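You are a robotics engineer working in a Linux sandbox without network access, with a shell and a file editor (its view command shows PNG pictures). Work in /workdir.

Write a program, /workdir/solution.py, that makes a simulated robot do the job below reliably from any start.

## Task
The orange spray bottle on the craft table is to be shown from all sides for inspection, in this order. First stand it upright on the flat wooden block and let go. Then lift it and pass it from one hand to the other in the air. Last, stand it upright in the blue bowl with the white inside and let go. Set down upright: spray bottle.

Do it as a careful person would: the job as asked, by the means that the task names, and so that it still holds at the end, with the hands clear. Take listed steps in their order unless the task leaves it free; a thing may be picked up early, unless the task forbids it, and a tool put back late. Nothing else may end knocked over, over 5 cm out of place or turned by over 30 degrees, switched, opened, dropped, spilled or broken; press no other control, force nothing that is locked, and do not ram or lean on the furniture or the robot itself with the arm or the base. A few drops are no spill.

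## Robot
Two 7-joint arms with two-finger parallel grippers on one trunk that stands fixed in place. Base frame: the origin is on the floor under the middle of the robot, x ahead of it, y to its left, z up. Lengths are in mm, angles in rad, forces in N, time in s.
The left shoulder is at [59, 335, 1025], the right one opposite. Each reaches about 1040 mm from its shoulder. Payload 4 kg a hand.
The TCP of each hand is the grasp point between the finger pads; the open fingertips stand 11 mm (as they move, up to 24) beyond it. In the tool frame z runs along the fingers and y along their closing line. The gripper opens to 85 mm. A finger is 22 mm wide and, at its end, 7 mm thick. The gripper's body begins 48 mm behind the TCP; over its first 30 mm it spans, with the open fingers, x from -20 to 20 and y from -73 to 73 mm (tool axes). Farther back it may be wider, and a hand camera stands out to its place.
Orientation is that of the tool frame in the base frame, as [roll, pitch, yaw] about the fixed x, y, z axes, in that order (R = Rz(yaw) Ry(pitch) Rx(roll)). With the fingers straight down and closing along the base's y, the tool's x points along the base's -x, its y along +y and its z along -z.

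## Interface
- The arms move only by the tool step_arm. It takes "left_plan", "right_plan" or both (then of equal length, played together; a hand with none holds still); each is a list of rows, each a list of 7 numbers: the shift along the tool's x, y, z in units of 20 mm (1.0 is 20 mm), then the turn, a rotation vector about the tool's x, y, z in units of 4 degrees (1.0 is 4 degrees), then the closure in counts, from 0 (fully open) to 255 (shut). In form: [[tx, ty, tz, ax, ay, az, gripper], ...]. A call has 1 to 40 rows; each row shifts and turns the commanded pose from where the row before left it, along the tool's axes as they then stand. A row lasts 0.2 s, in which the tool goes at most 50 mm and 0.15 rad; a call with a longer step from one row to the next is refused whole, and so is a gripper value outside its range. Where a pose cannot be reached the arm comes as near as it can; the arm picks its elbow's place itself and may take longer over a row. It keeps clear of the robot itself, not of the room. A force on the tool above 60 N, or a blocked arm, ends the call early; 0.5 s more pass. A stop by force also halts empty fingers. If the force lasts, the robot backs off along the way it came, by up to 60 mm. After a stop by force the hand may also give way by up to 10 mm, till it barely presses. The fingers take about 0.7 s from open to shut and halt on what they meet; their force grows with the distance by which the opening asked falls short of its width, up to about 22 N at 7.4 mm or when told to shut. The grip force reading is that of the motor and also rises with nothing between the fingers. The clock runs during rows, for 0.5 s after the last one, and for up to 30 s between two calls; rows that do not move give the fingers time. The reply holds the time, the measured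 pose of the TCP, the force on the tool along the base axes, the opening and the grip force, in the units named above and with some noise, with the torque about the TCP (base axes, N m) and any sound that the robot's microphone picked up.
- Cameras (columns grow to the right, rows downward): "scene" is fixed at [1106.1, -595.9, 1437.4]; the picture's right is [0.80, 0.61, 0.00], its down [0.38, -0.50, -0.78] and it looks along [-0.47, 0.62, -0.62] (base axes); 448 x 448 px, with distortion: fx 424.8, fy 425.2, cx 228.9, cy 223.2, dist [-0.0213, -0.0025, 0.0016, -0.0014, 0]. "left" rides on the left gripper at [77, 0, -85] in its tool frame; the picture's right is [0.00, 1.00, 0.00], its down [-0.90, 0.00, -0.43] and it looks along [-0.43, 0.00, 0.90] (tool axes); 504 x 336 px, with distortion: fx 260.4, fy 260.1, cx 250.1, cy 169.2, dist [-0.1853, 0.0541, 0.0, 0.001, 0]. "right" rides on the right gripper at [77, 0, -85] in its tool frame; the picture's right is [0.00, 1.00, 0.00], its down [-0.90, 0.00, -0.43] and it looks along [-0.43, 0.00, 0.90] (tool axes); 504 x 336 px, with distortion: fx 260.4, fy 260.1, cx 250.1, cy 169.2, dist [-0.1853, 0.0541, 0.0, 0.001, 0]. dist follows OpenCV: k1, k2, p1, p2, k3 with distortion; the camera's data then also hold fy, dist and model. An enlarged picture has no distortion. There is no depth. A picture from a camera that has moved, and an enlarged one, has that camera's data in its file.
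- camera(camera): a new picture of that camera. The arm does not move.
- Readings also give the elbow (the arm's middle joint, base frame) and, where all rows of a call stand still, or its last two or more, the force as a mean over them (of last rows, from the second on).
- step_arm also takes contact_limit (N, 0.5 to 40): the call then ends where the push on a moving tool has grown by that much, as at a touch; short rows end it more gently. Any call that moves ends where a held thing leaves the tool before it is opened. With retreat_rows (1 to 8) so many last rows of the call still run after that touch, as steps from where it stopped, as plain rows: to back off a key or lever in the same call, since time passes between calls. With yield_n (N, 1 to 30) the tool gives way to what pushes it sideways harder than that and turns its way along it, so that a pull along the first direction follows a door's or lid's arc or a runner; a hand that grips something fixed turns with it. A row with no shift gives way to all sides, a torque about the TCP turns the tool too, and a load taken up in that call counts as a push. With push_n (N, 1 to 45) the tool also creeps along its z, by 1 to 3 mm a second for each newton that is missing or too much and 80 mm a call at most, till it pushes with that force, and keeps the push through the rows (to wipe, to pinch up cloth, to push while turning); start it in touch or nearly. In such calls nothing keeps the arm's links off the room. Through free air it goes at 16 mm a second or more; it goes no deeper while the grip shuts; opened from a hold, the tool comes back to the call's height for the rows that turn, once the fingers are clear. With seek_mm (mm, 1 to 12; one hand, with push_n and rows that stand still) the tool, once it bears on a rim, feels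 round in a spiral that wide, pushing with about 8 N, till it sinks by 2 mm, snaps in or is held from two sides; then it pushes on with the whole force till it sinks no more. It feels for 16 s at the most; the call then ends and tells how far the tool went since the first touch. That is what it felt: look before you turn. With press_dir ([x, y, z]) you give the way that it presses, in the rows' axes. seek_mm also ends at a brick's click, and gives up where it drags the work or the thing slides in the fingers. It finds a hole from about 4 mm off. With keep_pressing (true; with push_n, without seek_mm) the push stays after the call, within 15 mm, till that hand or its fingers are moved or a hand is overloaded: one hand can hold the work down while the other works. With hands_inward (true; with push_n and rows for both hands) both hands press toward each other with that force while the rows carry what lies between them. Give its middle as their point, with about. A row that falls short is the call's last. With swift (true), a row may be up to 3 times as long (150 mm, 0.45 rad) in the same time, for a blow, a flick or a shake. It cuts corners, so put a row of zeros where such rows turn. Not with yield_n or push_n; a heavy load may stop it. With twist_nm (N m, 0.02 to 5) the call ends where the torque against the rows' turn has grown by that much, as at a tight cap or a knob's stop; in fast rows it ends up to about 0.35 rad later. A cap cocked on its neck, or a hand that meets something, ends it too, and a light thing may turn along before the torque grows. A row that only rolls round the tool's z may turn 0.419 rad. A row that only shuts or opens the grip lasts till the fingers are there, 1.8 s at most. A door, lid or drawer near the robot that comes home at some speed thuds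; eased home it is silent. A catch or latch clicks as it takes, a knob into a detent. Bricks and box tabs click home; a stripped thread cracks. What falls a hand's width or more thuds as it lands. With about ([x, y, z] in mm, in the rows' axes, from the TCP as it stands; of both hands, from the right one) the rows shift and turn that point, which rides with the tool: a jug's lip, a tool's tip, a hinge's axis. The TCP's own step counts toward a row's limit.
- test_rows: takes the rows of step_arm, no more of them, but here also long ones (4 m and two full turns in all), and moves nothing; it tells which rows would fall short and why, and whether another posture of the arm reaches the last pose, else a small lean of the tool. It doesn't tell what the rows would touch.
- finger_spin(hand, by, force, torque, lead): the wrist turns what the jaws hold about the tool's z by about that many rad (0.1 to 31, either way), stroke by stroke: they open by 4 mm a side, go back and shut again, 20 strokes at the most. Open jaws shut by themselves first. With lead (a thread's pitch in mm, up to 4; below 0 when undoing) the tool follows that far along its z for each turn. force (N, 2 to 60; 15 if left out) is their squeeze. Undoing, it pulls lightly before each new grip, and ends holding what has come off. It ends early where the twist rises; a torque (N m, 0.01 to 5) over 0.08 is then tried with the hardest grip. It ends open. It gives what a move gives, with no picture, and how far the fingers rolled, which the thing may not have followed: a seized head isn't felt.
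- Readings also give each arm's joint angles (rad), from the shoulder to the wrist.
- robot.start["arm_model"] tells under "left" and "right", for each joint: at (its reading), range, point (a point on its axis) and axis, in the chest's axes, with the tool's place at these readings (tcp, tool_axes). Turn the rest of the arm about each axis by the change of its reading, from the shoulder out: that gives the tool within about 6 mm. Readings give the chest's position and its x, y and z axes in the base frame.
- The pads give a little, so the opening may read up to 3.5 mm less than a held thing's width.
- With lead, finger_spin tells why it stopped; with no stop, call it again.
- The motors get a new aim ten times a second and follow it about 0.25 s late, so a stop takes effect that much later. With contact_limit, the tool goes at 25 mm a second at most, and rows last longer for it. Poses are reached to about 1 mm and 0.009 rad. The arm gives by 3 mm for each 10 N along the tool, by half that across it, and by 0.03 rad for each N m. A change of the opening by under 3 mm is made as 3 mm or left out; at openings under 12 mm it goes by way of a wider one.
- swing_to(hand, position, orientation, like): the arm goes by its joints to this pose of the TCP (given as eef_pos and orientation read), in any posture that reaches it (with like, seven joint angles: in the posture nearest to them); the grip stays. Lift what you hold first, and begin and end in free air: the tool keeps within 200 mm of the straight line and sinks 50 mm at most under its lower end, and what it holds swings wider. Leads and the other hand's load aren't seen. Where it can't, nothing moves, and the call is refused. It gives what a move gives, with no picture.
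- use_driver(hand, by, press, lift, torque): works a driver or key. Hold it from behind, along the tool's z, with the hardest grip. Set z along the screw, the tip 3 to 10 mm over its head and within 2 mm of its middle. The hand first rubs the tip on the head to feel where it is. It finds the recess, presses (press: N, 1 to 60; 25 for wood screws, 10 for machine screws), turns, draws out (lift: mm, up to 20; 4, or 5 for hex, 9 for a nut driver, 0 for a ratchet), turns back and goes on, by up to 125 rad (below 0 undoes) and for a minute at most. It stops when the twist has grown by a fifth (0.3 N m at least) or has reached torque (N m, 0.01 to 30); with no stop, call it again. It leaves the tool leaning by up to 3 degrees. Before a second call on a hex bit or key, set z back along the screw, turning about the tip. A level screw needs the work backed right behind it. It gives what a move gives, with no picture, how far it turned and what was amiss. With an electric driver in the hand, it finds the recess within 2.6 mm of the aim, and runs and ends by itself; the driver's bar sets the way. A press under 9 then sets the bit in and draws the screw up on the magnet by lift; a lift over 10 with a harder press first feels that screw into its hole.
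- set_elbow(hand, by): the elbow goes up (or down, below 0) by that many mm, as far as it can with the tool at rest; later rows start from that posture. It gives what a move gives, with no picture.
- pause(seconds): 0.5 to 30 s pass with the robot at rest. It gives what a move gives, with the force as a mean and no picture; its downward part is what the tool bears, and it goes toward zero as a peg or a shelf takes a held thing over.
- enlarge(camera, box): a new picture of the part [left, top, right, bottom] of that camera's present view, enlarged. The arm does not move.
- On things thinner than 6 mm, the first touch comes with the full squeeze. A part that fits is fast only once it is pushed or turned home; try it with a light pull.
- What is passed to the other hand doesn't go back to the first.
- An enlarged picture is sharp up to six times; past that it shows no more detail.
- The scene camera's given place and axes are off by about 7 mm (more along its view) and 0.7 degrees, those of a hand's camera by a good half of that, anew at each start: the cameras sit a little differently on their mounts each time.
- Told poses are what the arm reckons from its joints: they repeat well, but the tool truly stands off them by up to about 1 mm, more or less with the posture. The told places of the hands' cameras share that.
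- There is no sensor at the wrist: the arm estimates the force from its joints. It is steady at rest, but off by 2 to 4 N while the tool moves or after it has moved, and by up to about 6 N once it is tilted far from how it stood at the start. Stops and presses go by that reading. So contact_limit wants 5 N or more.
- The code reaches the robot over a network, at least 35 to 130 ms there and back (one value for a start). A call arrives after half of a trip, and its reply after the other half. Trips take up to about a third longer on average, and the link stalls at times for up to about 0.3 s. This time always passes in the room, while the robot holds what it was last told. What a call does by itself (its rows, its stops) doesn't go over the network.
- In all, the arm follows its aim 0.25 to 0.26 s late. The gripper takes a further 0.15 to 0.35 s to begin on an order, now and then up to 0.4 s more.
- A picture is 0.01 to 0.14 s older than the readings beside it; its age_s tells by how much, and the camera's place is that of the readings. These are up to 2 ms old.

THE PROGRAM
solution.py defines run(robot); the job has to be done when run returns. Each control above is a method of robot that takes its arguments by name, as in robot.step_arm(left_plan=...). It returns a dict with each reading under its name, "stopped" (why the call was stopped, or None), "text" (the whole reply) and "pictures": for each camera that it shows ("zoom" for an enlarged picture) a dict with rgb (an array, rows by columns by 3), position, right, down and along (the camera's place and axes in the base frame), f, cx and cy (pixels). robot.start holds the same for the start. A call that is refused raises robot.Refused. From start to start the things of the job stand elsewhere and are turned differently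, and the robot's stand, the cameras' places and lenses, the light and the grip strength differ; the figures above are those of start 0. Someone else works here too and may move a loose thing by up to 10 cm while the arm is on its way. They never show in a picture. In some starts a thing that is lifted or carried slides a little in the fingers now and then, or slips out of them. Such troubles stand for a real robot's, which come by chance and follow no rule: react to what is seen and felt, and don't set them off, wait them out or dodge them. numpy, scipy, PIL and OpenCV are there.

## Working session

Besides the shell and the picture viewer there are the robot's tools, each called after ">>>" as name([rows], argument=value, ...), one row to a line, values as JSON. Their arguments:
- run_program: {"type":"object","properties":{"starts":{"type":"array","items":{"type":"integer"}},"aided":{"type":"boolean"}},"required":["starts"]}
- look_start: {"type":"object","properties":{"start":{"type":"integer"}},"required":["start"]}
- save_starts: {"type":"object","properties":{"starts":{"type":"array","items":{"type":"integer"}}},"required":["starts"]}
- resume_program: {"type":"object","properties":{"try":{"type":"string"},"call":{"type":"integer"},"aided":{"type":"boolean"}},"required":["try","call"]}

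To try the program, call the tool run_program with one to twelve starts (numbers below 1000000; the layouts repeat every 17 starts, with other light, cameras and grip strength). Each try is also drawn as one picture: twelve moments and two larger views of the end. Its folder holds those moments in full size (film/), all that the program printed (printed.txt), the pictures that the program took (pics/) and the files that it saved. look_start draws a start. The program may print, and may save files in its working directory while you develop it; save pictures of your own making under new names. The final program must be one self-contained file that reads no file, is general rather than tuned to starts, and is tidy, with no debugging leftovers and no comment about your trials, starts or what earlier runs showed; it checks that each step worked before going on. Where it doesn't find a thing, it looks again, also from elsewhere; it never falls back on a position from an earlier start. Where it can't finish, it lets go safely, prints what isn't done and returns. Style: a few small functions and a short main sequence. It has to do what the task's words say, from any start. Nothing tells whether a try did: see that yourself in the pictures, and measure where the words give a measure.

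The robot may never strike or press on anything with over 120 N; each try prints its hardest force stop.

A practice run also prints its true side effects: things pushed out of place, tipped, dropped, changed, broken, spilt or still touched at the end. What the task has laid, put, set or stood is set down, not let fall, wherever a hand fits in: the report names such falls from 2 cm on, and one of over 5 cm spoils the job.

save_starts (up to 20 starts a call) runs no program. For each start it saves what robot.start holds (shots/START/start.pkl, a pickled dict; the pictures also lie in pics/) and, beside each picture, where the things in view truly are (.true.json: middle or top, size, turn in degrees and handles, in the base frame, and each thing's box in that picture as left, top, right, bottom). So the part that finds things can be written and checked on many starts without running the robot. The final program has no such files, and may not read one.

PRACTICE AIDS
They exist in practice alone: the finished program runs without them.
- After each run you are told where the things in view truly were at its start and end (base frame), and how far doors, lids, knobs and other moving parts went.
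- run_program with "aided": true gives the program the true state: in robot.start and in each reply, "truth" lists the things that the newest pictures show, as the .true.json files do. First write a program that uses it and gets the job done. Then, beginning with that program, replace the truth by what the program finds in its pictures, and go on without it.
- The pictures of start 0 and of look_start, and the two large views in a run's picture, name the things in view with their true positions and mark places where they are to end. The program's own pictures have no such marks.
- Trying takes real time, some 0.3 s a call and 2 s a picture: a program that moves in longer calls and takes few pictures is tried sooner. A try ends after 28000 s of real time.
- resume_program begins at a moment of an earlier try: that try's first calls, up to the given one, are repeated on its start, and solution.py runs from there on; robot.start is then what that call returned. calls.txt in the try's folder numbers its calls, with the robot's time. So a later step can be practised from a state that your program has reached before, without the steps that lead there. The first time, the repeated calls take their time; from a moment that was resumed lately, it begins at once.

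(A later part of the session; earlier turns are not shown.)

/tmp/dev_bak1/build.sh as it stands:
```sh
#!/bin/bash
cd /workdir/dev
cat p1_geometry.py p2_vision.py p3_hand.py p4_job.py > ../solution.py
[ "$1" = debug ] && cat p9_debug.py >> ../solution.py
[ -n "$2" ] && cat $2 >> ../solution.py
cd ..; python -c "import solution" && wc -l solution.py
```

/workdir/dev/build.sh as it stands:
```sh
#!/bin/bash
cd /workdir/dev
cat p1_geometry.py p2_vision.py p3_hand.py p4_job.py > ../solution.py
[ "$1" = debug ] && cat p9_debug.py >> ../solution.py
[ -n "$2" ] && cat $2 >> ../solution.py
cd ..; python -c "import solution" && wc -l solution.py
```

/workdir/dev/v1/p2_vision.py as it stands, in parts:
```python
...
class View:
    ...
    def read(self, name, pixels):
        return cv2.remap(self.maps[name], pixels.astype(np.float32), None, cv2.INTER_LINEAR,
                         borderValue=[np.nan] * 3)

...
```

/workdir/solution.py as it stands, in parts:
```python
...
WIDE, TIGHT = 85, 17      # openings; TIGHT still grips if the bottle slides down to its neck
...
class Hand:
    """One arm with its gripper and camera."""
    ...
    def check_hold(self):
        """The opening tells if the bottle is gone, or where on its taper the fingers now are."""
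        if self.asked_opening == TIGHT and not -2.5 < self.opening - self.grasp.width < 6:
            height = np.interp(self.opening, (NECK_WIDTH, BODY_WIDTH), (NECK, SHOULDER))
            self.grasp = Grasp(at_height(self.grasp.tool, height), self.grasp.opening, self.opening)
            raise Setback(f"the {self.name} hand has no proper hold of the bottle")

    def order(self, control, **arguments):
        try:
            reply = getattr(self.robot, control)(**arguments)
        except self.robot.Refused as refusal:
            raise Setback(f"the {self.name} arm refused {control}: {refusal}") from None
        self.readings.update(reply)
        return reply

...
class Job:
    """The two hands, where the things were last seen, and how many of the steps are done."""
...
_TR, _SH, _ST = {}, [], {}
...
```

>>> run_program(starts=[203,209,141,117,137,13,220,221,222,223,224,225], aided=true)

```text
start 203: the program ran to its end; ended at 213 s after 116 calls; force stops 0; side effects: none; picture: runs/029_start203/film.png
truly, at the start (base frame, mm): small spray bottle middle [855.0, -1.0, 872.0], turned 132.0 degrees; wooden base middle [885.0, -215.0, 767.0], turned -156.0 degrees; cereal bowl middle [822.0, 295.0, 794.0], turned 116.0 degrees
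truly, at the end (base frame, mm): small spray bottle middle [814.0, 298.0, 883.0], turned -18.0 degrees; wooden base middle [885.0, -215.0, 767.0], turned -156.0 degrees; cereal bowl middle [822.0, 295.0, 794.0], turned 116.0 degrees; small spray bottle trigger middle [786.0, 308.0, 951.0], turned to -0.0 degrees (shut 0.0, open 20.0)
truly, parts that move: small spray bottle trigger turns from 0 (shut) to 20 (open) degrees: -0 at the start, -0 to -0 on the way, -0 at the end; stapler top turns from -9 (shut) to -140 (open) degrees: -8.8 at the start, -8.8 to -8.8 on the way, -8.8 at the end; staple magazine turns from -7 (shut) to 2 (open) degrees: -6.6 at the start, -6.6 to -6.6 on the way, -6.6 at the end

start 209: the program ran to its end; ended at 189 s after 102 calls; force stops 0; side effects: none; picture: runs/029_start209/film.png
truly, at the start (base frame, mm): small spray bottle middle [899.0, 58.0, 872.0], turned 13.0 degrees; wooden base middle [801.0, -283.0, 767.0], turned -126.0 degrees; cereal bowl middle [878.0, 373.0, 794.0], turned 32.0 degrees
truly, at the end (base frame, mm): small spray bottle middle [889.0, 376.0, 883.0], turned 177.0 degrees; wooden base middle [801.0, -283.0, 767.0], turned -126.0 degrees; cereal bowl middle [878.0, 373.0, 794.0], turned 32.0 degrees; small spray bottle trigger middle [922.0, 378.0, 949.0], turned to -0.0 degrees (shut 0.0, open 20.0)
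truly, parts that move: small spray bottle trigger turns from 0 (shut) to 20 (open) degrees: -0 at the start, -0 to -0 on the way, -0 at the end; stapler top turns from -9 (shut) to -140 (open) degrees: -8.8 at the start, -8.8 to -8.8 on the way, -8.8 at the end; staple magazine turns from -7 (shut) to 2 (open) degrees: -6.6 at the start, -6.6 to -6.6 on the way, -6.6 at the end

start 141: the program ran to its end; ended at 209 s after 117 calls; force stops 0; side effects: none; picture: runs/029_start141/film.png
truly, at the start (base frame, mm): small spray bottle middle [899.0, 58.0, 872.0], turned 13.0 degrees; wooden base middle [801.0, -283.0, 767.0], turned -126.0 degrees; cereal bowl middle [878.0, 373.0, 794.0], turned 32.0 degrees
truly, at the end (base frame, mm): small spray bottle middle [886.0, 367.0, 883.0], turned 167.0 degrees; wooden base middle [801.0, -283.0, 767.0], turned -126.0 degrees; cereal bowl middle [878.0, 373.0, 794.0], turned 32.0 degrees; small spray bottle trigger middle [915.0, 356.0, 951.0], turned to -0.0 degrees (shut 0.0, open 20.0)
truly, parts that move: small spray bottle trigger turns from 0 (shut) to 20 (open) degrees: -0 at the start, -0 to -0 on the way, -0 at the end; stapler top turns from -9 (shut) to -140 (open) degrees: -8.8 at the start, -8.8 to -8.8 on the way, -8.8 at the end; staple magazine turns from -7 (shut) to 2 (open) degrees: -6.6 at the start, -6.6 to -6.6 on the way, -6.6 at the end

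start 117: the program ran to its end; ended at 200 s after 116 calls; force stops 0; side effects: none; picture: runs/029_start117/film.png
truly, at the start (base frame, mm): small spray bottle middle [778.0, 55.0, 872.0], turned -16.0 degrees; wooden base middle [826.0, -262.0, 767.0], turned 88.0 degrees; cereal bowl middle [853.0, 228.0, 794.0], turned -54.0 degrees; small spray bottle trigger middle [748.0, 63.0, 940.0], turned to -0.0 degrees (shut 0.0, open 20.0)
truly, at the end (base frame, mm): small spray bottle middle [860.0, 221.0, 883.0], turned 163.0 degrees; wooden base middle [826.0, -262.0, 767.0], turned 88.0 degrees; cereal bowl middle [853.0, 228.0, 794.0], turned -54.0 degrees
truly, parts that move: small spray bottle trigger turns from 0 (shut) to 20 (open) degrees: -0 at the start, -0 to -0 on the way, -0 at the end; stapler top turns from -9 (shut) to -140 (open) degrees: -8.8 at the start, -8.8 to -8.8 on the way, -8.8 at the end; staple magazine turns from -7 (shut) to 2 (open) degrees: -6.6 at the start, -6.6 to -6.6 on the way, -6.6 at the end

start 137: the program ran to its end; ended at 184 s after 101 calls; force stops 0; side effects: none; picture: runs/029_start137/film.png
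truly, at the start (base frame, mm): small spray bottle middle [769.0, 133.0, 872.0], turned 69.0 degrees; wooden base middle [907.0, -108.0, 767.0], turned 132.0 degrees; cereal bowl middle [803.0, 299.0, 794.0], turned 91.0 degrees; small spray bottle trigger middle [758.0, 104.0, 940.0], turned to -0.0 degrees (shut 0.0, open 20.0)
truly, at the end (base frame, mm): small spray bottle middle [811.0, 297.0, 883.0], turned 168.0 degrees; wooden base middle [907.0, -108.0, 767.0], turned 131.0 degrees; cereal bowl middle [803.0, 299.0, 794.0], turned 91.0 degrees; small spray bottle trigger middle [841.0, 291.0, 951.0], turned to -0.0 degrees (shut 0.0, open 20.0)
truly, parts that move: small spray bottle trigger turns from 0 (shut) to 20 (open) degrees: -0 at the start, -0 to -0 on the way, -0 at the end; stapler top turns from -9 (shut) to -140 (open) degrees: -8.8 at the start, -8.8 to -8.8 on the way, -8.8 at the end; staple magazine turns from -7 (shut) to 2 (open) degrees: -6.6 at the start, -6.6 to -6.6 on the way, -6.6 at the end

start 13: the program ran to its end; ended at 172 s after 99 calls; force stops 0; side effects: none; picture: runs/029_start13/film.png
truly, at the start (base frame, mm): small spray bottle middle [758.0, -181.0, 872.0], turned -111.0 degrees; wooden base middle [722.0, -318.0, 767.0], turned -88.0 degrees; cereal bowl middle [869.0, 248.0, 794.0], turned -7.0 degrees; small spray bottle trigger middle [769.0, -153.0, 940.0], turned to -0.0 degrees (shut 0.0, open 20.0)
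truly, at the end (base frame, mm): small spray bottle middle [861.0, 251.0, 883.0], turned -20.0 degrees; wooden base middle [722.0, -318.0, 767.0], turned -88.0 degrees; cereal bowl middle [869.0, 248.0, 794.0], turned -7.0 degrees; small spray bottle trigger middle [832.0, 261.0, 951.0], turned to -0.0 degrees (shut 0.0, open 20.0)
truly, parts that move: small spray bottle trigger turns from 0 (shut) to 20 (open) degrees: -0 at the start, -0 to -0 on the way, -0 at the end; stapler top turns from -9 (shut) to -140 (open) degrees: -8.8 at the start, -8.8 to -8.8 on the way, -8.8 at the end; staple magazine turns from -7 (shut) to 2 (open) degrees: -6.6 at the start, -6.6 to -6.6 on the way, -6.6 at the end

start 220: the program ran to its end; ended at 207 s after 116 calls; force stops 0; side effects: none; picture: runs/029_start220/film.png
truly, at the start (base frame, mm): small spray bottle middle [855.0, -1.0, 872.0], turned 132.0 degrees; wooden base middle [885.0, -215.0, 767.0], turned -156.0 degrees; cereal bowl middle [822.0, 295.0, 794.0], turned 116.0 degrees
truly, at the end (base frame, mm): small spray bottle middle [812.0, 293.0, 883.0], turned -11.0 degrees; wooden base middle [885.0, -215.0, 767.0], turned -156.0 degrees; cereal bowl middle [822.0, 295.0, 794.0], turned 116.0 degrees; small spray bottle trigger middle [781.0, 297.0, 950.0], turned to -0.0 degrees (shut 0.0, open 20.0)
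truly, parts that move: small spray bottle trigger turns from 0 (shut) to 20 (open) degrees: -0 at the start, -0 to -0 on the way, -0 at the end; stapler top turns from -9 (shut) to -140 (open) degrees: -8.8 at the start, -8.8 to -8.8 on the way, -8.8 at the end; staple magazine turns from -7 (shut) to 2 (open) degrees: -6.6 at the start, -6.6 to -6.6 on the way, -6.6 at the end

start 221: the program ran to its end; ended at 189 s after 100 calls; force stops 0; side effects: none; picture: runs/029_start221/film.png
truly, at the start (base frame, mm): small spray bottle middle [844.0, -73.0, 872.0], turned 149.0 degrees; wooden base middle [818.0, -239.0, 767.0], turned -123.0 degrees; cereal bowl middle [851.0, 284.0, 794.0], turned 163.0 degrees
truly, at the end (base frame, mm): small spray bottle middle [843.0, 285.0, 883.0], turned -19.0 degrees; wooden base middle [818.0, -239.0, 767.0], turned -123.0 degrees; cereal bowl middle [851.0, 284.0, 794.0], turned 163.0 degrees; small spray bottle trigger middle [813.0, 293.0, 951.0], turned to -0.0 degrees (shut 0.0, open 20.0)
truly, parts that move: small spray bottle trigger turns from 0 (shut) to 20 (open) degrees: -0 at the start, -0 to -0 on the way, -0 at the end; stapler top turns from -9 (shut) to -140 (open) degrees: -8.8 at the start, -8.8 to -8.8 on the way, -8.8 at the end; staple magazine turns from -7 (shut) to 2 (open) degrees: -6.6 at the start, -6.6 to -6.6 on the way, -6.6 at the end

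start 222: the program ran to its end; ended at 204 s after 116 calls; force stops 0; side effects: none; picture: runs/029_start222/film.png
truly, at the start (base frame, mm): small spray bottle middle [769.0, 133.0, 872.0], turned 69.0 degrees; wooden base middle [907.0, -108.0, 767.0], turned 131.0 degrees; cereal bowl middle [803.0, 299.0, 794.0], turned 91.0 degrees; small spray bottle trigger middle [758.0, 104.0, 940.0], turned to -0.0 degrees (shut 0.0, open 20.0)
truly, at the end (base frame, mm): small spray bottle middle [811.0, 296.0, 883.0], turned 174.0 degrees; wooden base middle [907.0, -108.0, 767.0], turned 131.0 degrees; cereal bowl middle [803.0, 299.0, 794.0], turned 91.0 degrees; small spray bottle trigger middle [840.0, 290.0, 951.0], turned to -0.0 degrees (shut 0.0, open 20.0)
truly, parts that move: small spray bottle trigger turns from 0 (shut) to 20 (open) degrees: -0 at the start, -0 to -0 on the way, -0 at the end; stapler top turns from -9 (shut) to -140 (open) degrees: -8.8 at the start, -8.8 to -8.8 on the way, -8.8 at the end; staple magazine turns from -7 (shut) to 2 (open) degrees: -6.6 at the start, -6.6 to -6.6 on the way, -6.6 at the end

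start 223: the program ran to its end; ended at 238 s after 137 calls; force stops 0; side effects: none; picture: runs/029_start223/film.png
truly, at the start (base frame, mm): small spray bottle middle [749.0, 2.0, 872.0], turned -39.0 degrees; wooden base middle [913.0, 35.0, 767.0], turned -33.0 degrees; cereal bowl middle [771.0, 325.0, 794.0], turned -142.0 degrees; small spray bottle trigger middle [726.0, 22.0, 940.0], turned to -0.0 degrees (shut 0.0, open 20.0)
truly, at the end (base frame, mm): small spray bottle middle [780.0, 320.0, 883.0], turned 157.0 degrees; wooden base middle [913.0, 35.0, 767.0], turned -33.0 degrees; cereal bowl middle [771.0, 325.0, 794.0], turned -142.0 degrees; small spray bottle trigger middle [809.0, 308.0, 950.0], turned to -0.0 degrees (shut 0.0, open 20.0)
truly, parts that move: small spray bottle trigger turns from 0 (shut) to 20 (open) degrees: -0 at the start, -0 to -0 on the way, -0 at the end; stapler top turns from -9 (shut) to -140 (open) degrees: -8.8 at the start, -8.8 to -8.8 on the way, -8.8 at the end; staple magazine turns from -7 (shut) to 2 (open) degrees: -6.6 at the start, -6.6 to -6.6 on the way, -6.6 at the end

start 224: the program ran to its end; ended at 172 s after 99 calls; force stops 0; side effects: none; picture: runs/029_start224/film.png
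truly, at the start (base frame, mm): small spray bottle middle [756.0, -135.0, 872.0], turned -154.0 degrees; wooden base middle [756.0, -275.0, 767.0], turned 43.0 degrees; cereal bowl middle [829.0, 120.0, 794.0], turned -10.0 degrees; small spray bottle trigger middle [783.0, -122.0, 940.0], turned to -0.0 degrees (shut 0.0, open 20.0)
truly, at the end (base frame, mm): small spray bottle middle [820.0, 120.0, 883.0], turned -23.0 degrees; wooden base middle [756.0, -275.0, 767.0], turned 43.0 degrees; cereal bowl middle [829.0, 120.0, 794.0], turned -10.0 degrees
truly, parts that move: small spray bottle trigger turns from 0 (shut) to 20 (open) degrees: -0 at the start, -0 to -0 on the way, -0 at the end; stapler top turns from -9 (shut) to -140 (open) degrees: -8.8 at the start, -8.8 to -8.8 on the way, -8.8 at the end; staple magazine turns from -7 (shut) to 2 (open) degrees: -6.6 at the start, -6.6 to -6.6 on the way, -6.6 at the end; pupil of eye two turns from 0 (shut) to 360 (open) degrees: 0 at the start, 0 to 0 on the way, 0 at the end; pupil of eye one turns from 0 (shut) to 360 (open) degrees: -0.2 at the start, -0.2 to -0.2 on the way, -0.2 at the end

start 225: the program ran to its end; ended at 226 s after 135 calls; force stops 0; side effects: none; picture: runs/029_start225/film.png
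truly, at the start (base frame, mm): small spray bottle middle [805.0, 65.0, 872.0], turned 36.0 degrees; wooden base middle [919.0, -153.0, 767.0], turned 131.0 degrees; cereal bowl middle [925.0, 509.0, 794.0], turned 35.0 degrees; small spray bottle trigger middle [780.0, 47.0, 940.0], turned to -0.0 degrees (shut 0.0, open 20.0)
truly, at the end (base frame, mm): small spray bottle middle [933.0, 508.0, 883.0], turned 176.0 degrees; wooden base middle [919.0, -153.0, 767.0], turned 131.0 degrees; cereal bowl middle [925.0, 509.0, 794.0], turned 35.0 degrees; small spray bottle trigger middle [963.0, 506.0, 951.0], turned to -0.0 degrees (shut 0.0, open 20.0)
truly, parts that move: small spray bottle trigger turns from 0 (shut) to 20 (open) degrees: -0 at the start, -0 to -0 on the way, -0 at the end; stapler top turns from -9 (shut) to -140 (open) degrees: -8.8 at the start, -8.8 to -8.8 on the way, -8.8 at the end; staple magazine turns from -7 (shut) to 2 (open) degrees: -6.6 at the start, -6.6 to -6.6 on the way, -6.6 at the end
```

```bash
cd /workdir; cat > dev/slide.py <<'EOF'
import sys,glob,re
for d in sorted(glob.glob('/workdir/runs/%s_*'%sys.argv[1])):
    out=[];z0=None
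    for l in open(d+'/printed.txt'):
        m=re.match(r'\d+ (\S+) r [\d.]+ \[\s*(\S+)\s+(\S+)\s+(\S+?)\s*\] op (\S+) .*B \[(\S+), (\S+), (\S+)\] \S+ (\d+)',l)
        if m and re.match(r'pass_over/(take/close|carry|move)',m[1]):
            h=float(m[4])-float(m[8])+112
            out.append('%s/%.0f%s'%(m[5],h,'t'+m[9] if int(m[9])>1 else ''))
    ev=' '.join(re.findall(r'!!(\S+ \S+)',open(d+'/printed.txt').read()))
    print(d.split('start')[1],' '.join(o for o in out if float(o[:4])<60),'|',ev)
EOF
python3 dev/slide.py 029
```

```text
117 50.8/53 50.8/56 50.4/76t2 50.4/77t3 | LEANS+1 8 FREE 4
13 50.8/53 50.8/53 50.8/59 50.8/59 | FREE 0
137 50.7/54 50.7/55 50.7/54 50.7/54 | FREE 0
141 50.8/53 50.8/53 50.8/54 50.8/53 | LEANS-1 7 FREE 3
203 50.9/53 50.9/52 50.5/87 50.5/87 | LEANS+1 3 FREE 1
209 50.8/53 50.8/53 50.8/53 50.8/53 | FREE 3
220 50.9/54 50.9/54 50.9/53 50.9/53 | LEANS+1 7 FREE 2
221 50.7/54 50.7/54 50.7/54 50.7/54 | FREE 1
222 50.8/54 50.5/75 50.5/75 50.5/75 | LEANS-1 7 FREE 2
223 51.2/55 51.2/54 51.2/55 51.2/55 51.2/54 | LEANS-1 5 LEANS+1 7 FREE 1
224 51.1/53 51.1/52 51.8/76 51.8/75 | FREE 2
225 50.7/54 50.7/53 50.1/90t3 50.1/91t2 | LEANS-1 7 LEANS+1 6 FREE 1
```

```bash
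cd /workdir; cat > dev/x_slip.py <<'EOF'

# forced loss of grip, once a start
_did=set()
def _lose(hand,kind):
    W=_TR['cereal bowl']['centre']
    if _did or ['early','late'][int(W[0])%3==0]!=kind: return
    _did.add(1); print('   !!FAKE',kind)
    hand.order('step_arm',right_plan=[[.03,0,0,0,0,0,int(255-3*54.5)],[-.03,0,0,0,0,0,255-3*TIGHT],[0,0,0,0,0,0,255-3*TIGHT]])
_to,_cl=Job.take_over,Hand.close
def take_over(self,g):
    _lose(self.giver,'early'); self.giver.check_hold()
    return _to(self,g)
def close(self,g):
    job=_ST['job']
    if self is job.taker and job.giver.holds: _lose(job.giver,'late')
    return _cl(self,g)
Job.take_over,Hand.close=take_over,close
EOF
dev/build.sh debug x_slip.py; tail -3 solution.py
```

```text
904 solution.py
    if self is job.taker and job.giver.holds: _lose(job.giver,'late')
    return _cl(self,g)
Job.take_over,Hand.close=take_over,close
```

>>> run_program(starts=[144,145,226,227,228,231,232,233,234,235], aided=true)

```text
start 144: the program ran to its end; ended at 137 s after 75 calls; force stops 0; side effects: spray is still touched; spray was dropped, not set down; small spray bottle was let fall 7 cm into its place; picture: runs/030_start144/film.png
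truly, at the start (base frame, mm): small spray bottle middle [881.0, 35.0, 872.0], turned 180.0 degrees; wooden base middle [744.0, -233.0, 767.0], turned -9.0 degrees; cereal bowl middle [841.0, 268.0, 794.0], turned -99.0 degrees
truly, at the end (base frame, mm): small spray bottle middle [739.0, -69.0, 874.0], turned -113.0 degrees; wooden base middle [744.0, -233.0, 767.0], turned -9.0 degrees; cereal bowl middle [841.0, 268.0, 794.0], turned -99.0 degrees; small spray bottle trigger middle [768.0, -29.0, 930.0], turned to -0.0 degrees (shut 0.0, open 20.0); paper beak middle [985.0, -215.0, 761.0], its own corners [[974.0, -201.0, 761.0], [981.0, -232.0, 761.0], [996.0, -229.0, 761.0], [989.0, -198.0, 761.0]], 100% lying open; stapler top middle [1094.0, -136.0, 795.0], turned to -8.8 degrees (shut -9.0, open -140.0); paper tail middle [990.0, -300.0, 761.0], its own corners [[982.0, -271.0, 761.0], [977.0, -319.0, 762.0], [984.0, -322.0, 762.0], [1018.0, -288.0, 761.0]], 100% lying open; staple magazine middle [1108.0, -138.0, 775.0], turned to -6.6 degrees (shut -7.0, open 2.0); stapler middle [1103.0, -137.0, 769.0], turned 172.0 degrees; pencil middle [1129.0, -37.0, 764.0], turned 128.0 degrees; glue bottle middle [1136.0, 51.0, 772.0], turned -107.0 degrees; small paper ring middle [1091.0, 184.0, 781.0], its own corners [[1097.0, 156.0, 762.0], [1084.0, 157.0, 760.0], [1089.0, 211.0, 760.0], [1102.0, 210.0, 762.0]], 34% lying open; eraser middle [1168.0, -26.0, 767.0], turned -116.0 degrees; paper wing middle [1070.0, -325.0, 761.0], its own corners [[1049.0, -310.0, 761.0], [1078.0, -352.0, 762.0], [1081.0, -351.0, 762.0], [1077.0, -300.0, 761.0]], 100% lying open
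truly, parts that move: small spray bottle trigger turns from 0 (shut) to 20 (open) degrees: -0 at the start, -0 to -0 on the way, -0 at the end; stapler top turns from -9 (shut) to -140 (open) degrees: -8.8 at the start, -8.8 to -8.8 on the way, -8.8 at the end; staple magazine turns from -7 (shut) to 2 (open) degrees: -6.6 at the start, -6.6 to -6.6 on the way, -6.6 at the end

start 145: the program ran to its end; ended at 286 s after 126 calls; force stops 0; side effects: spray tipped; spray on the floor; spray was dropped, not set down; picture: runs/030_start145/film.png
truly, at the start (base frame, mm): small spray bottle middle [724.0, 12.0, 872.0], turned 90.0 degrees; wooden base middle [886.0, -175.0, 767.0], turned 72.0 degrees; cereal bowl middle [869.0, 473.0, 794.0], turned 70.0 degrees; small spray bottle trigger middle [724.0, -18.0, 940.0], turned to -0.0 degrees (shut 0.0, open 20.0)
truly, at the end (base frame, mm): small spray bottle middle [740.0, -336.0, 22.0], turned 58.0 degrees; wooden base middle [886.0, -175.0, 767.0], turned 72.0 degrees; cereal bowl middle [869.0, 473.0, 794.0], turned 70.0 degrees; paper offcut middle [976.0, -503.0, 761.0], its own corners [[953.0, -483.0, 762.0], [987.0, -532.0, 761.0], [1007.0, -518.0, 761.0], [973.0, -469.0, 762.0]], 100% lying open
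truly, parts that move: small spray bottle trigger turns from 0 (shut) to 20 (open) degrees: -0 at the start, -0 to -0 on the way, -0 at the end; stapler top turns from -9 (shut) to -140 (open) degrees: -8.8 at the start, -8.8 to -8.8 on the way, -8.8 at the end; staple magazine turns from -7 (shut) to 2 (open) degrees: -6.6 at the start, -6.6 to -6.6 on the way, -6.6 at the end

start 226: the program ran to its end; ended at 432 s after 242 calls; force stops 0; side effects: none; picture: runs/030_start226/film.png
truly, at the start (base frame, mm): small spray bottle middle [899.0, 58.0, 872.0], turned 13.0 degrees; wooden base middle [801.0, -283.0, 767.0], turned -126.0 degrees; cereal bowl middle [878.0, 373.0, 794.0], turned 32.0 degrees
truly, at the end (base frame, mm): small spray bottle middle [887.0, 375.0, 883.0], turned 165.0 degrees; wooden base middle [801.0, -283.0, 767.0], turned -126.0 degrees; cereal bowl middle [878.0, 373.0, 794.0], turned 32.0 degrees; small spray bottle trigger middle [917.0, 370.0, 951.0], turned to -0.0 degrees (shut 0.0, open 20.0)
truly, parts that move: small spray bottle trigger turns from 0 (shut) to 20 (open) degrees: -0 at the start, -0 to -0 on the way, -0 at the end; stapler top turns from -9 (shut) to -140 (open) degrees: -8.8 at the start, -8.8 to -8.8 on the way, -8.8 at the end; staple magazine turns from -7 (shut) to 2 (open) degrees: -6.6 at the start, -6.6 to -6.6 on the way, -6.6 at the end

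start 227: the program ran to its end; ended at 178 s after 106 calls; force stops 0; side effects: spray tipped; spray was dropped, not set down; small spray bottle was let fall 9 cm into its place; picture: runs/030_start227/film.png
truly, at the start (base frame, mm): small spray bottle middle [715.0, 101.0, 872.0], turned -87.0 degrees; wooden base middle [793.0, -81.0, 767.0], turned -4.0 degrees; cereal bowl middle [784.0, 352.0, 794.0], turned 28.0 degrees; small spray bottle trigger middle [713.0, 132.0, 940.0], turned to -0.0 degrees (shut 0.0, open 20.0)
truly, at the end (base frame, mm): small spray bottle middle [747.0, 137.0, 801.0], turned -93.0 degrees; wooden base middle [793.0, -81.0, 767.0], turned -4.0 degrees; cereal bowl middle [784.0, 352.0, 794.0], turned 28.0 degrees; small spray bottle trigger middle [750.0, 207.0, 777.0], turned to -0.0 degrees (shut 0.0, open 20.0); paper beak middle [985.0, -215.0, 761.0], its own corners [[974.0, -201.0, 761.0], [981.0, -232.0, 761.0], [996.0, -229.0, 761.0], [989.0, -198.0, 761.0]], 100% lying open; stapler top middle [1094.0, -115.0, 795.0], turned to -8.8 degrees (shut -9.0, open -140.0); paper tail middle [990.0, -300.0, 761.0], its own corners [[982.0, -271.0, 761.0], [977.0, -319.0, 762.0], [984.0, -322.0, 762.0], [1018.0, -288.0, 761.0]], 100% lying open
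truly, parts that move: small spray bottle trigger turns from 0 (shut) to 20 (open) degrees: -0 at the start, -0 to -0 on the way, -0 at the end; stapler top turns from -9 (shut) to -140 (open) degrees: -8.8 at the start, -8.8 to -8.8 on the way, -8.8 at the end; staple magazine turns from -7 (shut) to 2 (open) degrees: -6.6 at the start, -6.6 to -6.6 on the way, -6.6 at the end

start 228: the program ran to its end; ended at 269 s after 121 calls; force stops 0; side effects: spray tipped; spray was dropped, not set down; small spray bottle was let fall 6 cm into its place; picture: runs/030_start228/film.png
truly, at the start (base frame, mm): small spray bottle middle [794.0, 108.0, 872.0], turned 13.0 degrees; wooden base middle [736.0, -8.0, 767.0], turned -161.0 degrees; cereal bowl middle [697.0, 312.0, 794.0], turned 16.0 degrees
truly, at the end (base frame, mm): small spray bottle middle [713.0, -74.0, 786.0], turned -40.0 degrees; wooden base middle [715.0, 8.0, 767.0], turned -150.0 degrees; cereal bowl middle [697.0, 312.0, 794.0], turned 16.0 degrees; paper offcut middle [926.0, -503.0, 761.0], its own corners [[903.0, -483.0, 762.0], [937.0, -532.0, 761.0], [957.0, -518.0, 761.0], [923.0, -469.0, 762.0]], 100% lying open; paper foot middle [966.0, -411.0, 761.0], its own corners [[957.0, -398.0, 761.0], [951.0, -414.0, 760.0], [973.0, -431.0, 761.0], [985.0, -400.0, 762.0]], 100% lying open; paper tail middle [940.0, -300.0, 761.0], its own corners [[932.0, -271.0, 761.0], [927.0, -319.0, 762.0], [934.0, -322.0, 762.0], [968.0, -288.0, 761.0]], 100% lying open
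truly, parts that move: small spray bottle trigger turns from 0 (shut) to 20 (open) degrees: -0 at the start, -0 to -0 on the way, -0 at the end; stapler top turns from -9 (shut) to -140 (open) degrees: -8.8 at the start, -8.8 to -8.8 on the way, -8.8 at the end; staple magazine turns from -7 (shut) to 2 (open) degrees: -6.6 at the start, -6.6 to -6.6 on the way, -6.6 at the end

start 231: the program ran to its end; ended at 314 s after 178 calls; force stops 0; side effects: none; picture: runs/030_start231/film.png
truly, at the start (base frame, mm): small spray bottle middle [845.0, 92.0, 872.0], turned 136.0 degrees; wooden base middle [765.0, -297.0, 767.0], turned -111.0 degrees; cereal bowl middle [706.0, 411.0, 794.0], turned 86.0 degrees
truly, at the end (base frame, mm): small spray bottle middle [714.0, 405.0, 883.0], turned 165.0 degrees; wooden base middle [765.0, -297.0, 767.0], turned -111.0 degrees; cereal bowl middle [706.0, 411.0, 794.0], turned 86.0 degrees; small spray bottle trigger middle [743.0, 394.0, 951.0], turned to -0.0 degrees (shut 0.0, open 20.0)
truly, parts that move: small spray bottle trigger turns from 0 (shut) to 20 (open) degrees: -0 at the start, -0 to -0 on the way, -0 at the end; stapler top turns from -9 (shut) to -140 (open) degrees: -8.8 at the start, -8.8 to -8.8 on the way, -8.8 at the end; staple magazine turns from -7 (shut) to 2 (open) degrees: -6.6 at the start, -6.6 to -6.6 on the way, -6.6 at the end

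start 232: the program ran to its end; ended at 141 s after 74 calls; force stops 0; side effects: spray is still touched; picture: runs/030_start232/film.png
truly, at the start (base frame, mm): small spray bottle middle [920.0, 3.0, 872.0], turned -92.0 degrees; wooden base middle [887.0, -142.0, 767.0], turned -43.0 degrees; cereal bowl middle [749.0, 84.0, 794.0], turned -79.0 degrees
truly, at the end (base frame, mm): small spray bottle middle [736.0, -106.0, 875.0], turned -129.0 degrees; wooden base middle [887.0, -142.0, 767.0], turned -43.0 degrees; cereal bowl middle [749.0, 84.0, 794.0], turned -79.0 degrees; small spray bottle trigger middle [769.0, -71.0, 932.0], turned to -0.0 degrees (shut 0.0, open 20.0); paper beak middle [985.0, -165.0, 761.0], its own corners [[974.0, -151.0, 761.0], [981.0, -182.0, 761.0], [996.0, -179.0, 761.0], [989.0, -148.0, 761.0]], 100% lying open; paper tail middle [990.0, -250.0, 761.0], its own corners [[982.0, -221.0, 761.0], [977.0, -269.0, 762.0], [984.0, -272.0, 762.0], [1018.0, -238.0, 761.0]], 100% lying open; stapler top middle [1094.0, -148.0, 795.0], turned to -8.8 degrees (shut -9.0, open -140.0); staple magazine middle [1108.0, -150.0, 775.0], turned to -6.6 degrees (shut -7.0, open 2.0); stapler middle [1103.0, -149.0, 769.0], turned 172.0 degrees; paper wing middle [1070.0, -275.0, 761.0], its own corners [[1049.0, -261.0, 761.0], [1078.0, -302.0, 762.0], [1081.0, -301.0, 762.0], [1077.0, -250.0, 761.0]], 100% lying open; pencil middle [1129.0, 12.0, 764.0], turned 128.0 degrees; glue bottle middle [1136.0, 101.0, 772.0], turned -107.0 degrees; eraser middle [1168.0, 24.0, 767.0], turned -116.0 degrees; clear cap middle [1162.0, 56.0, 766.0], turned -110.0 degrees; paper wing middle [1140.0, -285.0, 761.0], its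 own corners [[1115.0, -278.0, 761.0], [1156.0, -308.0, 762.0], [1158.0, -306.0, 762.0], [1139.0, -260.0, 761.0]], 100% lying open
truly, parts that move: small spray bottle trigger turns from 0 (shut) to 20 (open) degrees: -0 at the start, -0 to 0.1 on the way, -0 at the end; stapler top turns from -9 (shut) to -140 (open) degrees: -8.8 at the start, -8.8 to -8.8 on the way, -8.8 at the end; staple magazine turns from -7 (shut) to 2 (open) degrees: -6.6 at the start, -6.6 to -6.6 on the way, -6.6 at the end

start 233: the program ran to its end; ended at 307 s after 176 calls; force stops 0; side effects: none; picture: runs/030_start233/film.png
truly, at the start (base frame, mm): small spray bottle middle [856.0, 78.0, 872.0], turned -39.0 degrees; wooden base middle [721.0, -173.0, 767.0], turned -102.0 degrees; cereal bowl middle [774.0, 380.0, 794.0], turned 121.0 degrees
truly, at the end (base frame, mm): small spray bottle middle [765.0, 385.0, 883.0], turned -9.0 degrees; wooden base middle [721.0, -173.0, 767.0], turned -102.0 degrees; cereal bowl middle [774.0, 380.0, 794.0], turned 121.0 degrees; small spray bottle trigger middle [735.0, 391.0, 950.0], turned to -0.0 degrees (shut 0.0, open 20.0)
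truly, parts that move: small spray bottle trigger turns from 0 (shut) to 20 (open) degrees: -0 at the start, -0 to 0.4 on the way, -0 at the end; stapler top turns from -9 (shut) to -140 (open) degrees: -8.8 at the start, -8.8 to -8.8 on the way, -8.8 at the end; staple magazine turns from -7 (shut) to 2 (open) degrees: -6.6 at the start, -6.6 to -6.6 on the way, -6.6 at the end

start 234: the program ran to its end; ended at 124 s after 75 calls; force stops 0; side effects: spray is still touched; picture: runs/030_start234/film.png
truly, at the start (base frame, mm): small spray bottle middle [758.0, -181.0, 872.0], turned -111.0 degrees; wooden base middle [722.0, -318.0, 767.0], turned -88.0 degrees; cereal bowl middle [869.0, 248.0, 794.0], turned -7.0 degrees; small spray bottle trigger middle [769.0, -153.0, 940.0], turned to -0.0 degrees (shut 0.0, open 20.0)
truly, at the end (base frame, mm): small spray bottle middle [736.0, -64.0, 875.0], turned -130.0 degrees; wooden base middle [722.0, -318.0, 767.0], turned -88.0 degrees; cereal bowl middle [869.0, 248.0, 794.0], turned -7.0 degrees; small spray bottle trigger middle [769.0, -28.0, 932.0], turned to -0.0 degrees (shut 0.0, open 20.0); paper beak middle [985.0, -265.0, 761.0], its own corners [[974.0, -251.0, 761.0], [981.0, -282.0, 761.0], [996.0, -279.0, 761.0], [989.0, -248.0, 761.0]], 100% lying open; small paper ring middle [1091.0, 134.0, 781.0], its own corners [[1097.0, 106.0, 762.0], [1084.0, 107.0, 760.0], [1089.0, 161.0, 760.0], [1102.0, 160.0, 762.0]], 34% lying open; glue bottle middle [1136.0, 1.0, 772.0], turned -107.0 degrees; pencil middle [1129.0, -87.0, 764.0], turned 128.0 degrees; stapler top middle [1094.0, -239.0, 795.0], turned to -8.8 degrees (shut -9.0, open -140.0); paper tail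 middle [990.0, -350.0, 761.0], its own corners [[982.0, -321.0, 761.0], [977.0, -369.0, 762.0], [984.0, -372.0, 762.0], [1018.0, -338.0, 761.0]], 100% lying open; staple magazine middle [1108.0, -241.0, 775.0], turned to -6.6 degrees (shut -7.0, open 2.0); stapler middle [1103.0, -240.0, 769.0], turned 172.0 degrees; clear cap middle [1162.0, -44.0, 766.0], turned -110.0 degrees; eraser middle [1168.0, -76.0, 767.0], turned -116.0 degrees; large paper ring middle [1144.0, 130.0, 786.0], its own corners [[1149.0, 101.0, 762.0], [1136.0, 103.0, 760.0], [1142.0, 159.0, 760.0], [1156.0, 157.0, 762.0]], 33% lying open; orange paper sheet middle [1150.0, 133.0, 760.0], its own corners [[1038.0, 271.0, 760.0], [987.0, 68.0, 760.0], [1262.0, -6.0, 760.0], [1311.0, 201.0, 760.0]], 100% lying open
truly, parts that move: small spray bottle trigger turns from 0 (shut) to 20 (open) degrees: -0 at the start, -0 to 0.3 on the way, -0 at the end; stapler top turns from -9 (shut) to -140 (open) degrees: -8.8 at the start, -8.8 to -8.8 on the way, -8.8 at the end; staple magazine turns from -7 (shut) to 2 (open) degrees: -6.6 at the start, -6.6 to -6.6 on the way, -6.6 at the end

start 235: the program ran to its end; ended at 290 s after 124 calls; force stops 0; side effects: spray tipped; spray was dropped, not set down; small spray bottle was let fall 9 cm into its place; picture: runs/030_start235/film.png
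truly, at the start (base frame, mm): small spray bottle middle [888.0, -94.0, 872.0], turned -31.0 degrees; wooden base middle [723.0, -267.0, 767.0], turned 97.0 degrees; cereal bowl middle [755.0, 72.0, 794.0], turned 38.0 degrees
truly, at the end (base frame, mm): small spray bottle middle [762.0, -51.0, 783.0], turned 109.0 degrees; wooden base middle [723.0, -267.0, 767.0], turned 97.0 degrees; cereal bowl middle [755.0, 74.0, 794.0], turned 38.0 degrees; paper offcut middle [976.0, -503.0, 761.0], its own corners [[953.0, -483.0, 762.0], [987.0, -532.0, 761.0], [1007.0, -518.0, 761.0], [973.0, -469.0, 762.0]], 100% lying open
truly, parts that move: small spray bottle trigger turns from 0 (shut) to 20 (open) degrees: -0 at the start, -0 to 0.3 on the way, -0 at the end; stapler top turns from -9 (shut) to -140 (open) degrees: -8.8 at the start, -8.8 to -8.8 on the way, -8.8 at the end; staple magazine turns from -7 (shut) to 2 (open) degrees: -6.6 at the start, -6.6 to -6.6 on the way, -6.6 at the end
```

```bash
cd /workdir; for s in 144 145 227 228 232 235; do echo == $s; n=$(grep -n -m1 'FAKE' runs/030_start$s/printed.txt | cut -d: -f1); sed -n "$((n)),$((n+22))p" runs/030_start$s/printed.txt | grep -v '^the\|survey\|#' | sed -E 's/el \[[^]]*\] q \[[^]]*\]//; s/\.0//g; s/^[0-9]+ //; s/pass_over.take_over.//; s/\/step//;s/ +/ /g' | cut -c1-125 | head -11; done
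```

```text
== 144
 !!FAKE early
_lose r 109.1 [745. -46. 909.] op 35.7 F [-1. 2. -3.] B [744, -79, 875] -80 13 ['heard: thud']
 !!SETBACK the right hand has no proper hold of the bottle
let_go/carry/move r 110.2 [745. -46. 921.] op 35.7 F [-2. 2. -9.] B [744, -79, 888] -80 13 
let_go/carry/move r 113 [746. -44. 920.] op 35.1 F [-3. 2. -7.] B [724, -69, 888] -120 13 
let_go/lower/move r 115.7 [747. -44. 908.] op 35.1 F [-2. 3. -4.] B [724, -70, 875] -120 13 STOP stopped in row 10 (right han
let_go/lower/move r 117.1 [746. -44. 908.] op 35.1 F [-2. 3. -4.] B [724, -70, 875] -120 13 STOP stopped in row 4 (right hand
let_go/release/loosen/open_to r 119 [746. -44. 908.] op 43.2 F [-3. 2. -1.] B [724, -70, 875] -120 13 
let_go/release/loosen/move r 120.3 [746. -44. 904.] op 43.2 F [-3. 1. 4.] B [724, -69, 875] -120 13 
let_go/release/open_to r 122.3 [745. -44. 904.] op 85.3 F [-2. 1. -1.] B [724, -69, 875] -120 13 
let_go/release/move r 123.7 [749. -44. 904.] op 85.3 F [-5. -0. 19.] B [726, -68, 875] -120 14 
== 145
 !!FAKE early
_lose r 111.7 [745. -46. 910.] op 28.4 F [2. 0. 1.] B [745, -47, 872] 86 0 ['heard: thud']
 !!SETBACK the right hand has no proper hold of the bottle
let_go/carry/move r 113.2 [745. -46. 939.] op 28.1 F [ 0. 0. -7.] B [745, -54, 900] 86 8 
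let_go/carry/move r 116 [746. -45. 940.] op 28.1 F [ 1. -2. -3.] B [741, -51, 902] 46 8 
let_go/lower/move r 120.1 [746. -45. 915.] op 28.1 F [ 0. -0. -0.] B [741, -51, 877] 46 7 STOP stopped in row 17 (right hand)
let_go/lower/move r 121.6 [746. -44. 915.] op 28.1 F [ 0. 0. -0.] B [741, -50, 877] 46 8 STOP stopped in row 4 (right hand): 
let_go/release/loosen/open_to r 123 [746. -44. 915.] op 35.2 F [ 0. 0. -1.] B [743, -53, 876] 48 7 
let_go/release/loosen/move r 124.3 [746. -45. 909.] op 35.5 F [ 1. -1. 3.] B [741, -56, 875] 53 5 
let_go/release/open_to r 127.1 [746. -45. 909.] op 85.2 F [1. 0. 2.] B [741, -56, 875] 53 5 
let_go/release/move r 128.5 [746. -45. 893.] op 85.2 F [-1. -1. -0.] B [737, -64, 873] 53 0 
== 227
 !!FAKE early
_lose r 104.1 [744. -46. 908.] op 17.2 F [-1. 0. 3.] B [747, 137, 801] -93 85 
 !!SETBACK the right hand has no proper hold of the bottle
let_go/release/open_to r 106.2 [744. -46. 908.] op 85.2 F [-1. 0. 3.] B [747, 137, 801] -93 85 
let_go/release/move r 107.6 [744. -46. 892.] op 85.2 F [-1. -1. 3.] B [747, 137, 801] -93 85 
let_go/release/move r 110.1 [ 741. -144. 914.] op 85.2 F [-1. 2. 2.] B [747, 137, 801] -93 85 
take_for/take/travel/move r 146 [ 671. -9. 1092.] op 85.2 F [-2. 1. 2.] B [747, 137, 801] -93 85 
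take_for/take/open_to r 147 [ 671. -9. 1092.] op 85.2 F [-2. 1. 2.] B [747, 137, 801] -93 85 
== 228
 !!FAKE early
_lose r 104.5 [745. -45. 909.] op 32.8 F [-1. 3. 2.] B [745, -68, 888] 91 2 
 !!SETBACK the right hand has no proper hold of the bottle
let_go/carry/move r 105.8 [745. -46. 928.] op 32.8 F [-2. 1. -5.] B [745, -69, 906] 91 2 
let_go/carry/move r 108.7 [ 746. -144. 929.] op 32.8 F [-3. 1. -2.] B [730, -162, 907] 51 4 
let_go/lower/move r 112.3 [ 746. -144. 907.] op 33.5 F [-1. 1. -3.] B [711, -183, 876] 50 36 STOP stopped in row 15 (right ha
let_go/lower/move r 114 [ 747. -144. 907.] op 33.5 F [-0. 3. -0.] B [711, -183, 876] 50 36 STOP stopped in row 5 (right hand)
let_go/release/loosen/open_to r 115.8 [ 747. -144. 907.] op 40 F [1. 4. 0.] B [712, -182, 876] 50 37 
 !!MOVED wooden base [736, -8, 767] [715, 8, 767]
let_go/release/loosen/move r 117.1 [ 746. -144. 900.] op 40 F [-3. 1. -1.] B [715, -75, 787] -40 91 
let_go/release/open_to r 118.9 [ 746. -144. 900.] op 85.2 F [-2. 1. -0.] B [713, -74, 786] -40 90 
== 232
 !!FAKE early
_lose r 106.3 [744. -46. 908.] op 36.3 F [ 2. 4. -1.] B [743, -78, 875] -95 11 ['heard: thud']
 !!SETBACK the right hand has no proper hold of the bottle
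let_go/carry/move r 108.7 [745. -45. 993.] op 36.3 F [ 1. 2. -7.] B [744, -78, 960] -95 11 
let_go/carry/move r 111.6 [746. -84. 993.] op 36.3 F [ 1. 4. -4.] B [724, -108, 960] -135 11 
let_go/lower/move r 120.2 [745. -86. 911.] op 36.3 F [ 1. 3. -6.] B [723, -110, 878] -135 11 
let_go/lower/move r 121.8 [745. -86. 907.] op 36.3 F [ 0. 4. -3.] B [723, -110, 875] -135 11 STOP stopped in row 5 (right han
let_go/lower/move r 123.2 [745. -85. 907.] op 36.3 F [ 0. 3. -2.] B [724, -110, 875] -135 11 STOP stopped in row 4 (right han
let_go/release/loosen/open_to r 124.6 [745. -85. 907.] op 43.7 F [ 0. 2. -2.] B [724, -110, 875] -135 11 
let_go/release/loosen/move r 125.7 [745. -86. 903.] op 43.7 F [0. 2. 3.] B [723, -109, 875] -135 11 
let_go/release/open_to r 127.3 [745. -86. 903.] op 84.7 F [1. 1. 2.] B [723, -109, 875] -135 11 
== 235
 !!FAKE early
_lose r 117.3 [746. -45. 910.] op 34.8 F [ 4. -2. 6.] B [748, -69, 874] -103 6 
 !!SETBACK the right hand has no proper hold of the bottle
let_go/carry/move r 119.7 [746. -45. 995.] op 33.1 F [ 3. -2. -3.] B [741, -91, 945] -97 29 
let_go/carry/move r 122.5 [745. -85. 996.] op 33.1 F [ 2. -2. -4.] B [712, -118, 946] -137 28 
let_go/lower/move r 131.2 [746. -85. 921.] op 33.1 F [ 4. -2. -0.] B [711, -118, 871] -137 29 STOP stopped in row 40 (right h
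let_go/lower/move r 132.6 [745. -86. 920.] op 33.1 F [ 3. -3. -1.] B [711, -119, 871] -137 29 STOP stopped in row 4 (right ha
let_go/release/loosen/open_to r 134 [745. -85. 921.] op 42.4 F [ 3. -3. 1.] B [761, -59, 799] 135 86 
let_go/release/loosen/move r 135.2 [745. -85. 914.] op 42.4 F [ 3. -2. 1.] B [762, -51, 783] 109 95 
let_go/release/open_to r 136.8 [745. -85. 915.] op 85.2 F [ 3. -2. 1.] B [762, -51, 783] 109 95 
let_go/release/move r 138.2 [745. -85. 900.] op 85.2 F [ 4. -2. 3.] B [762, -51, 783] 109 95 
```

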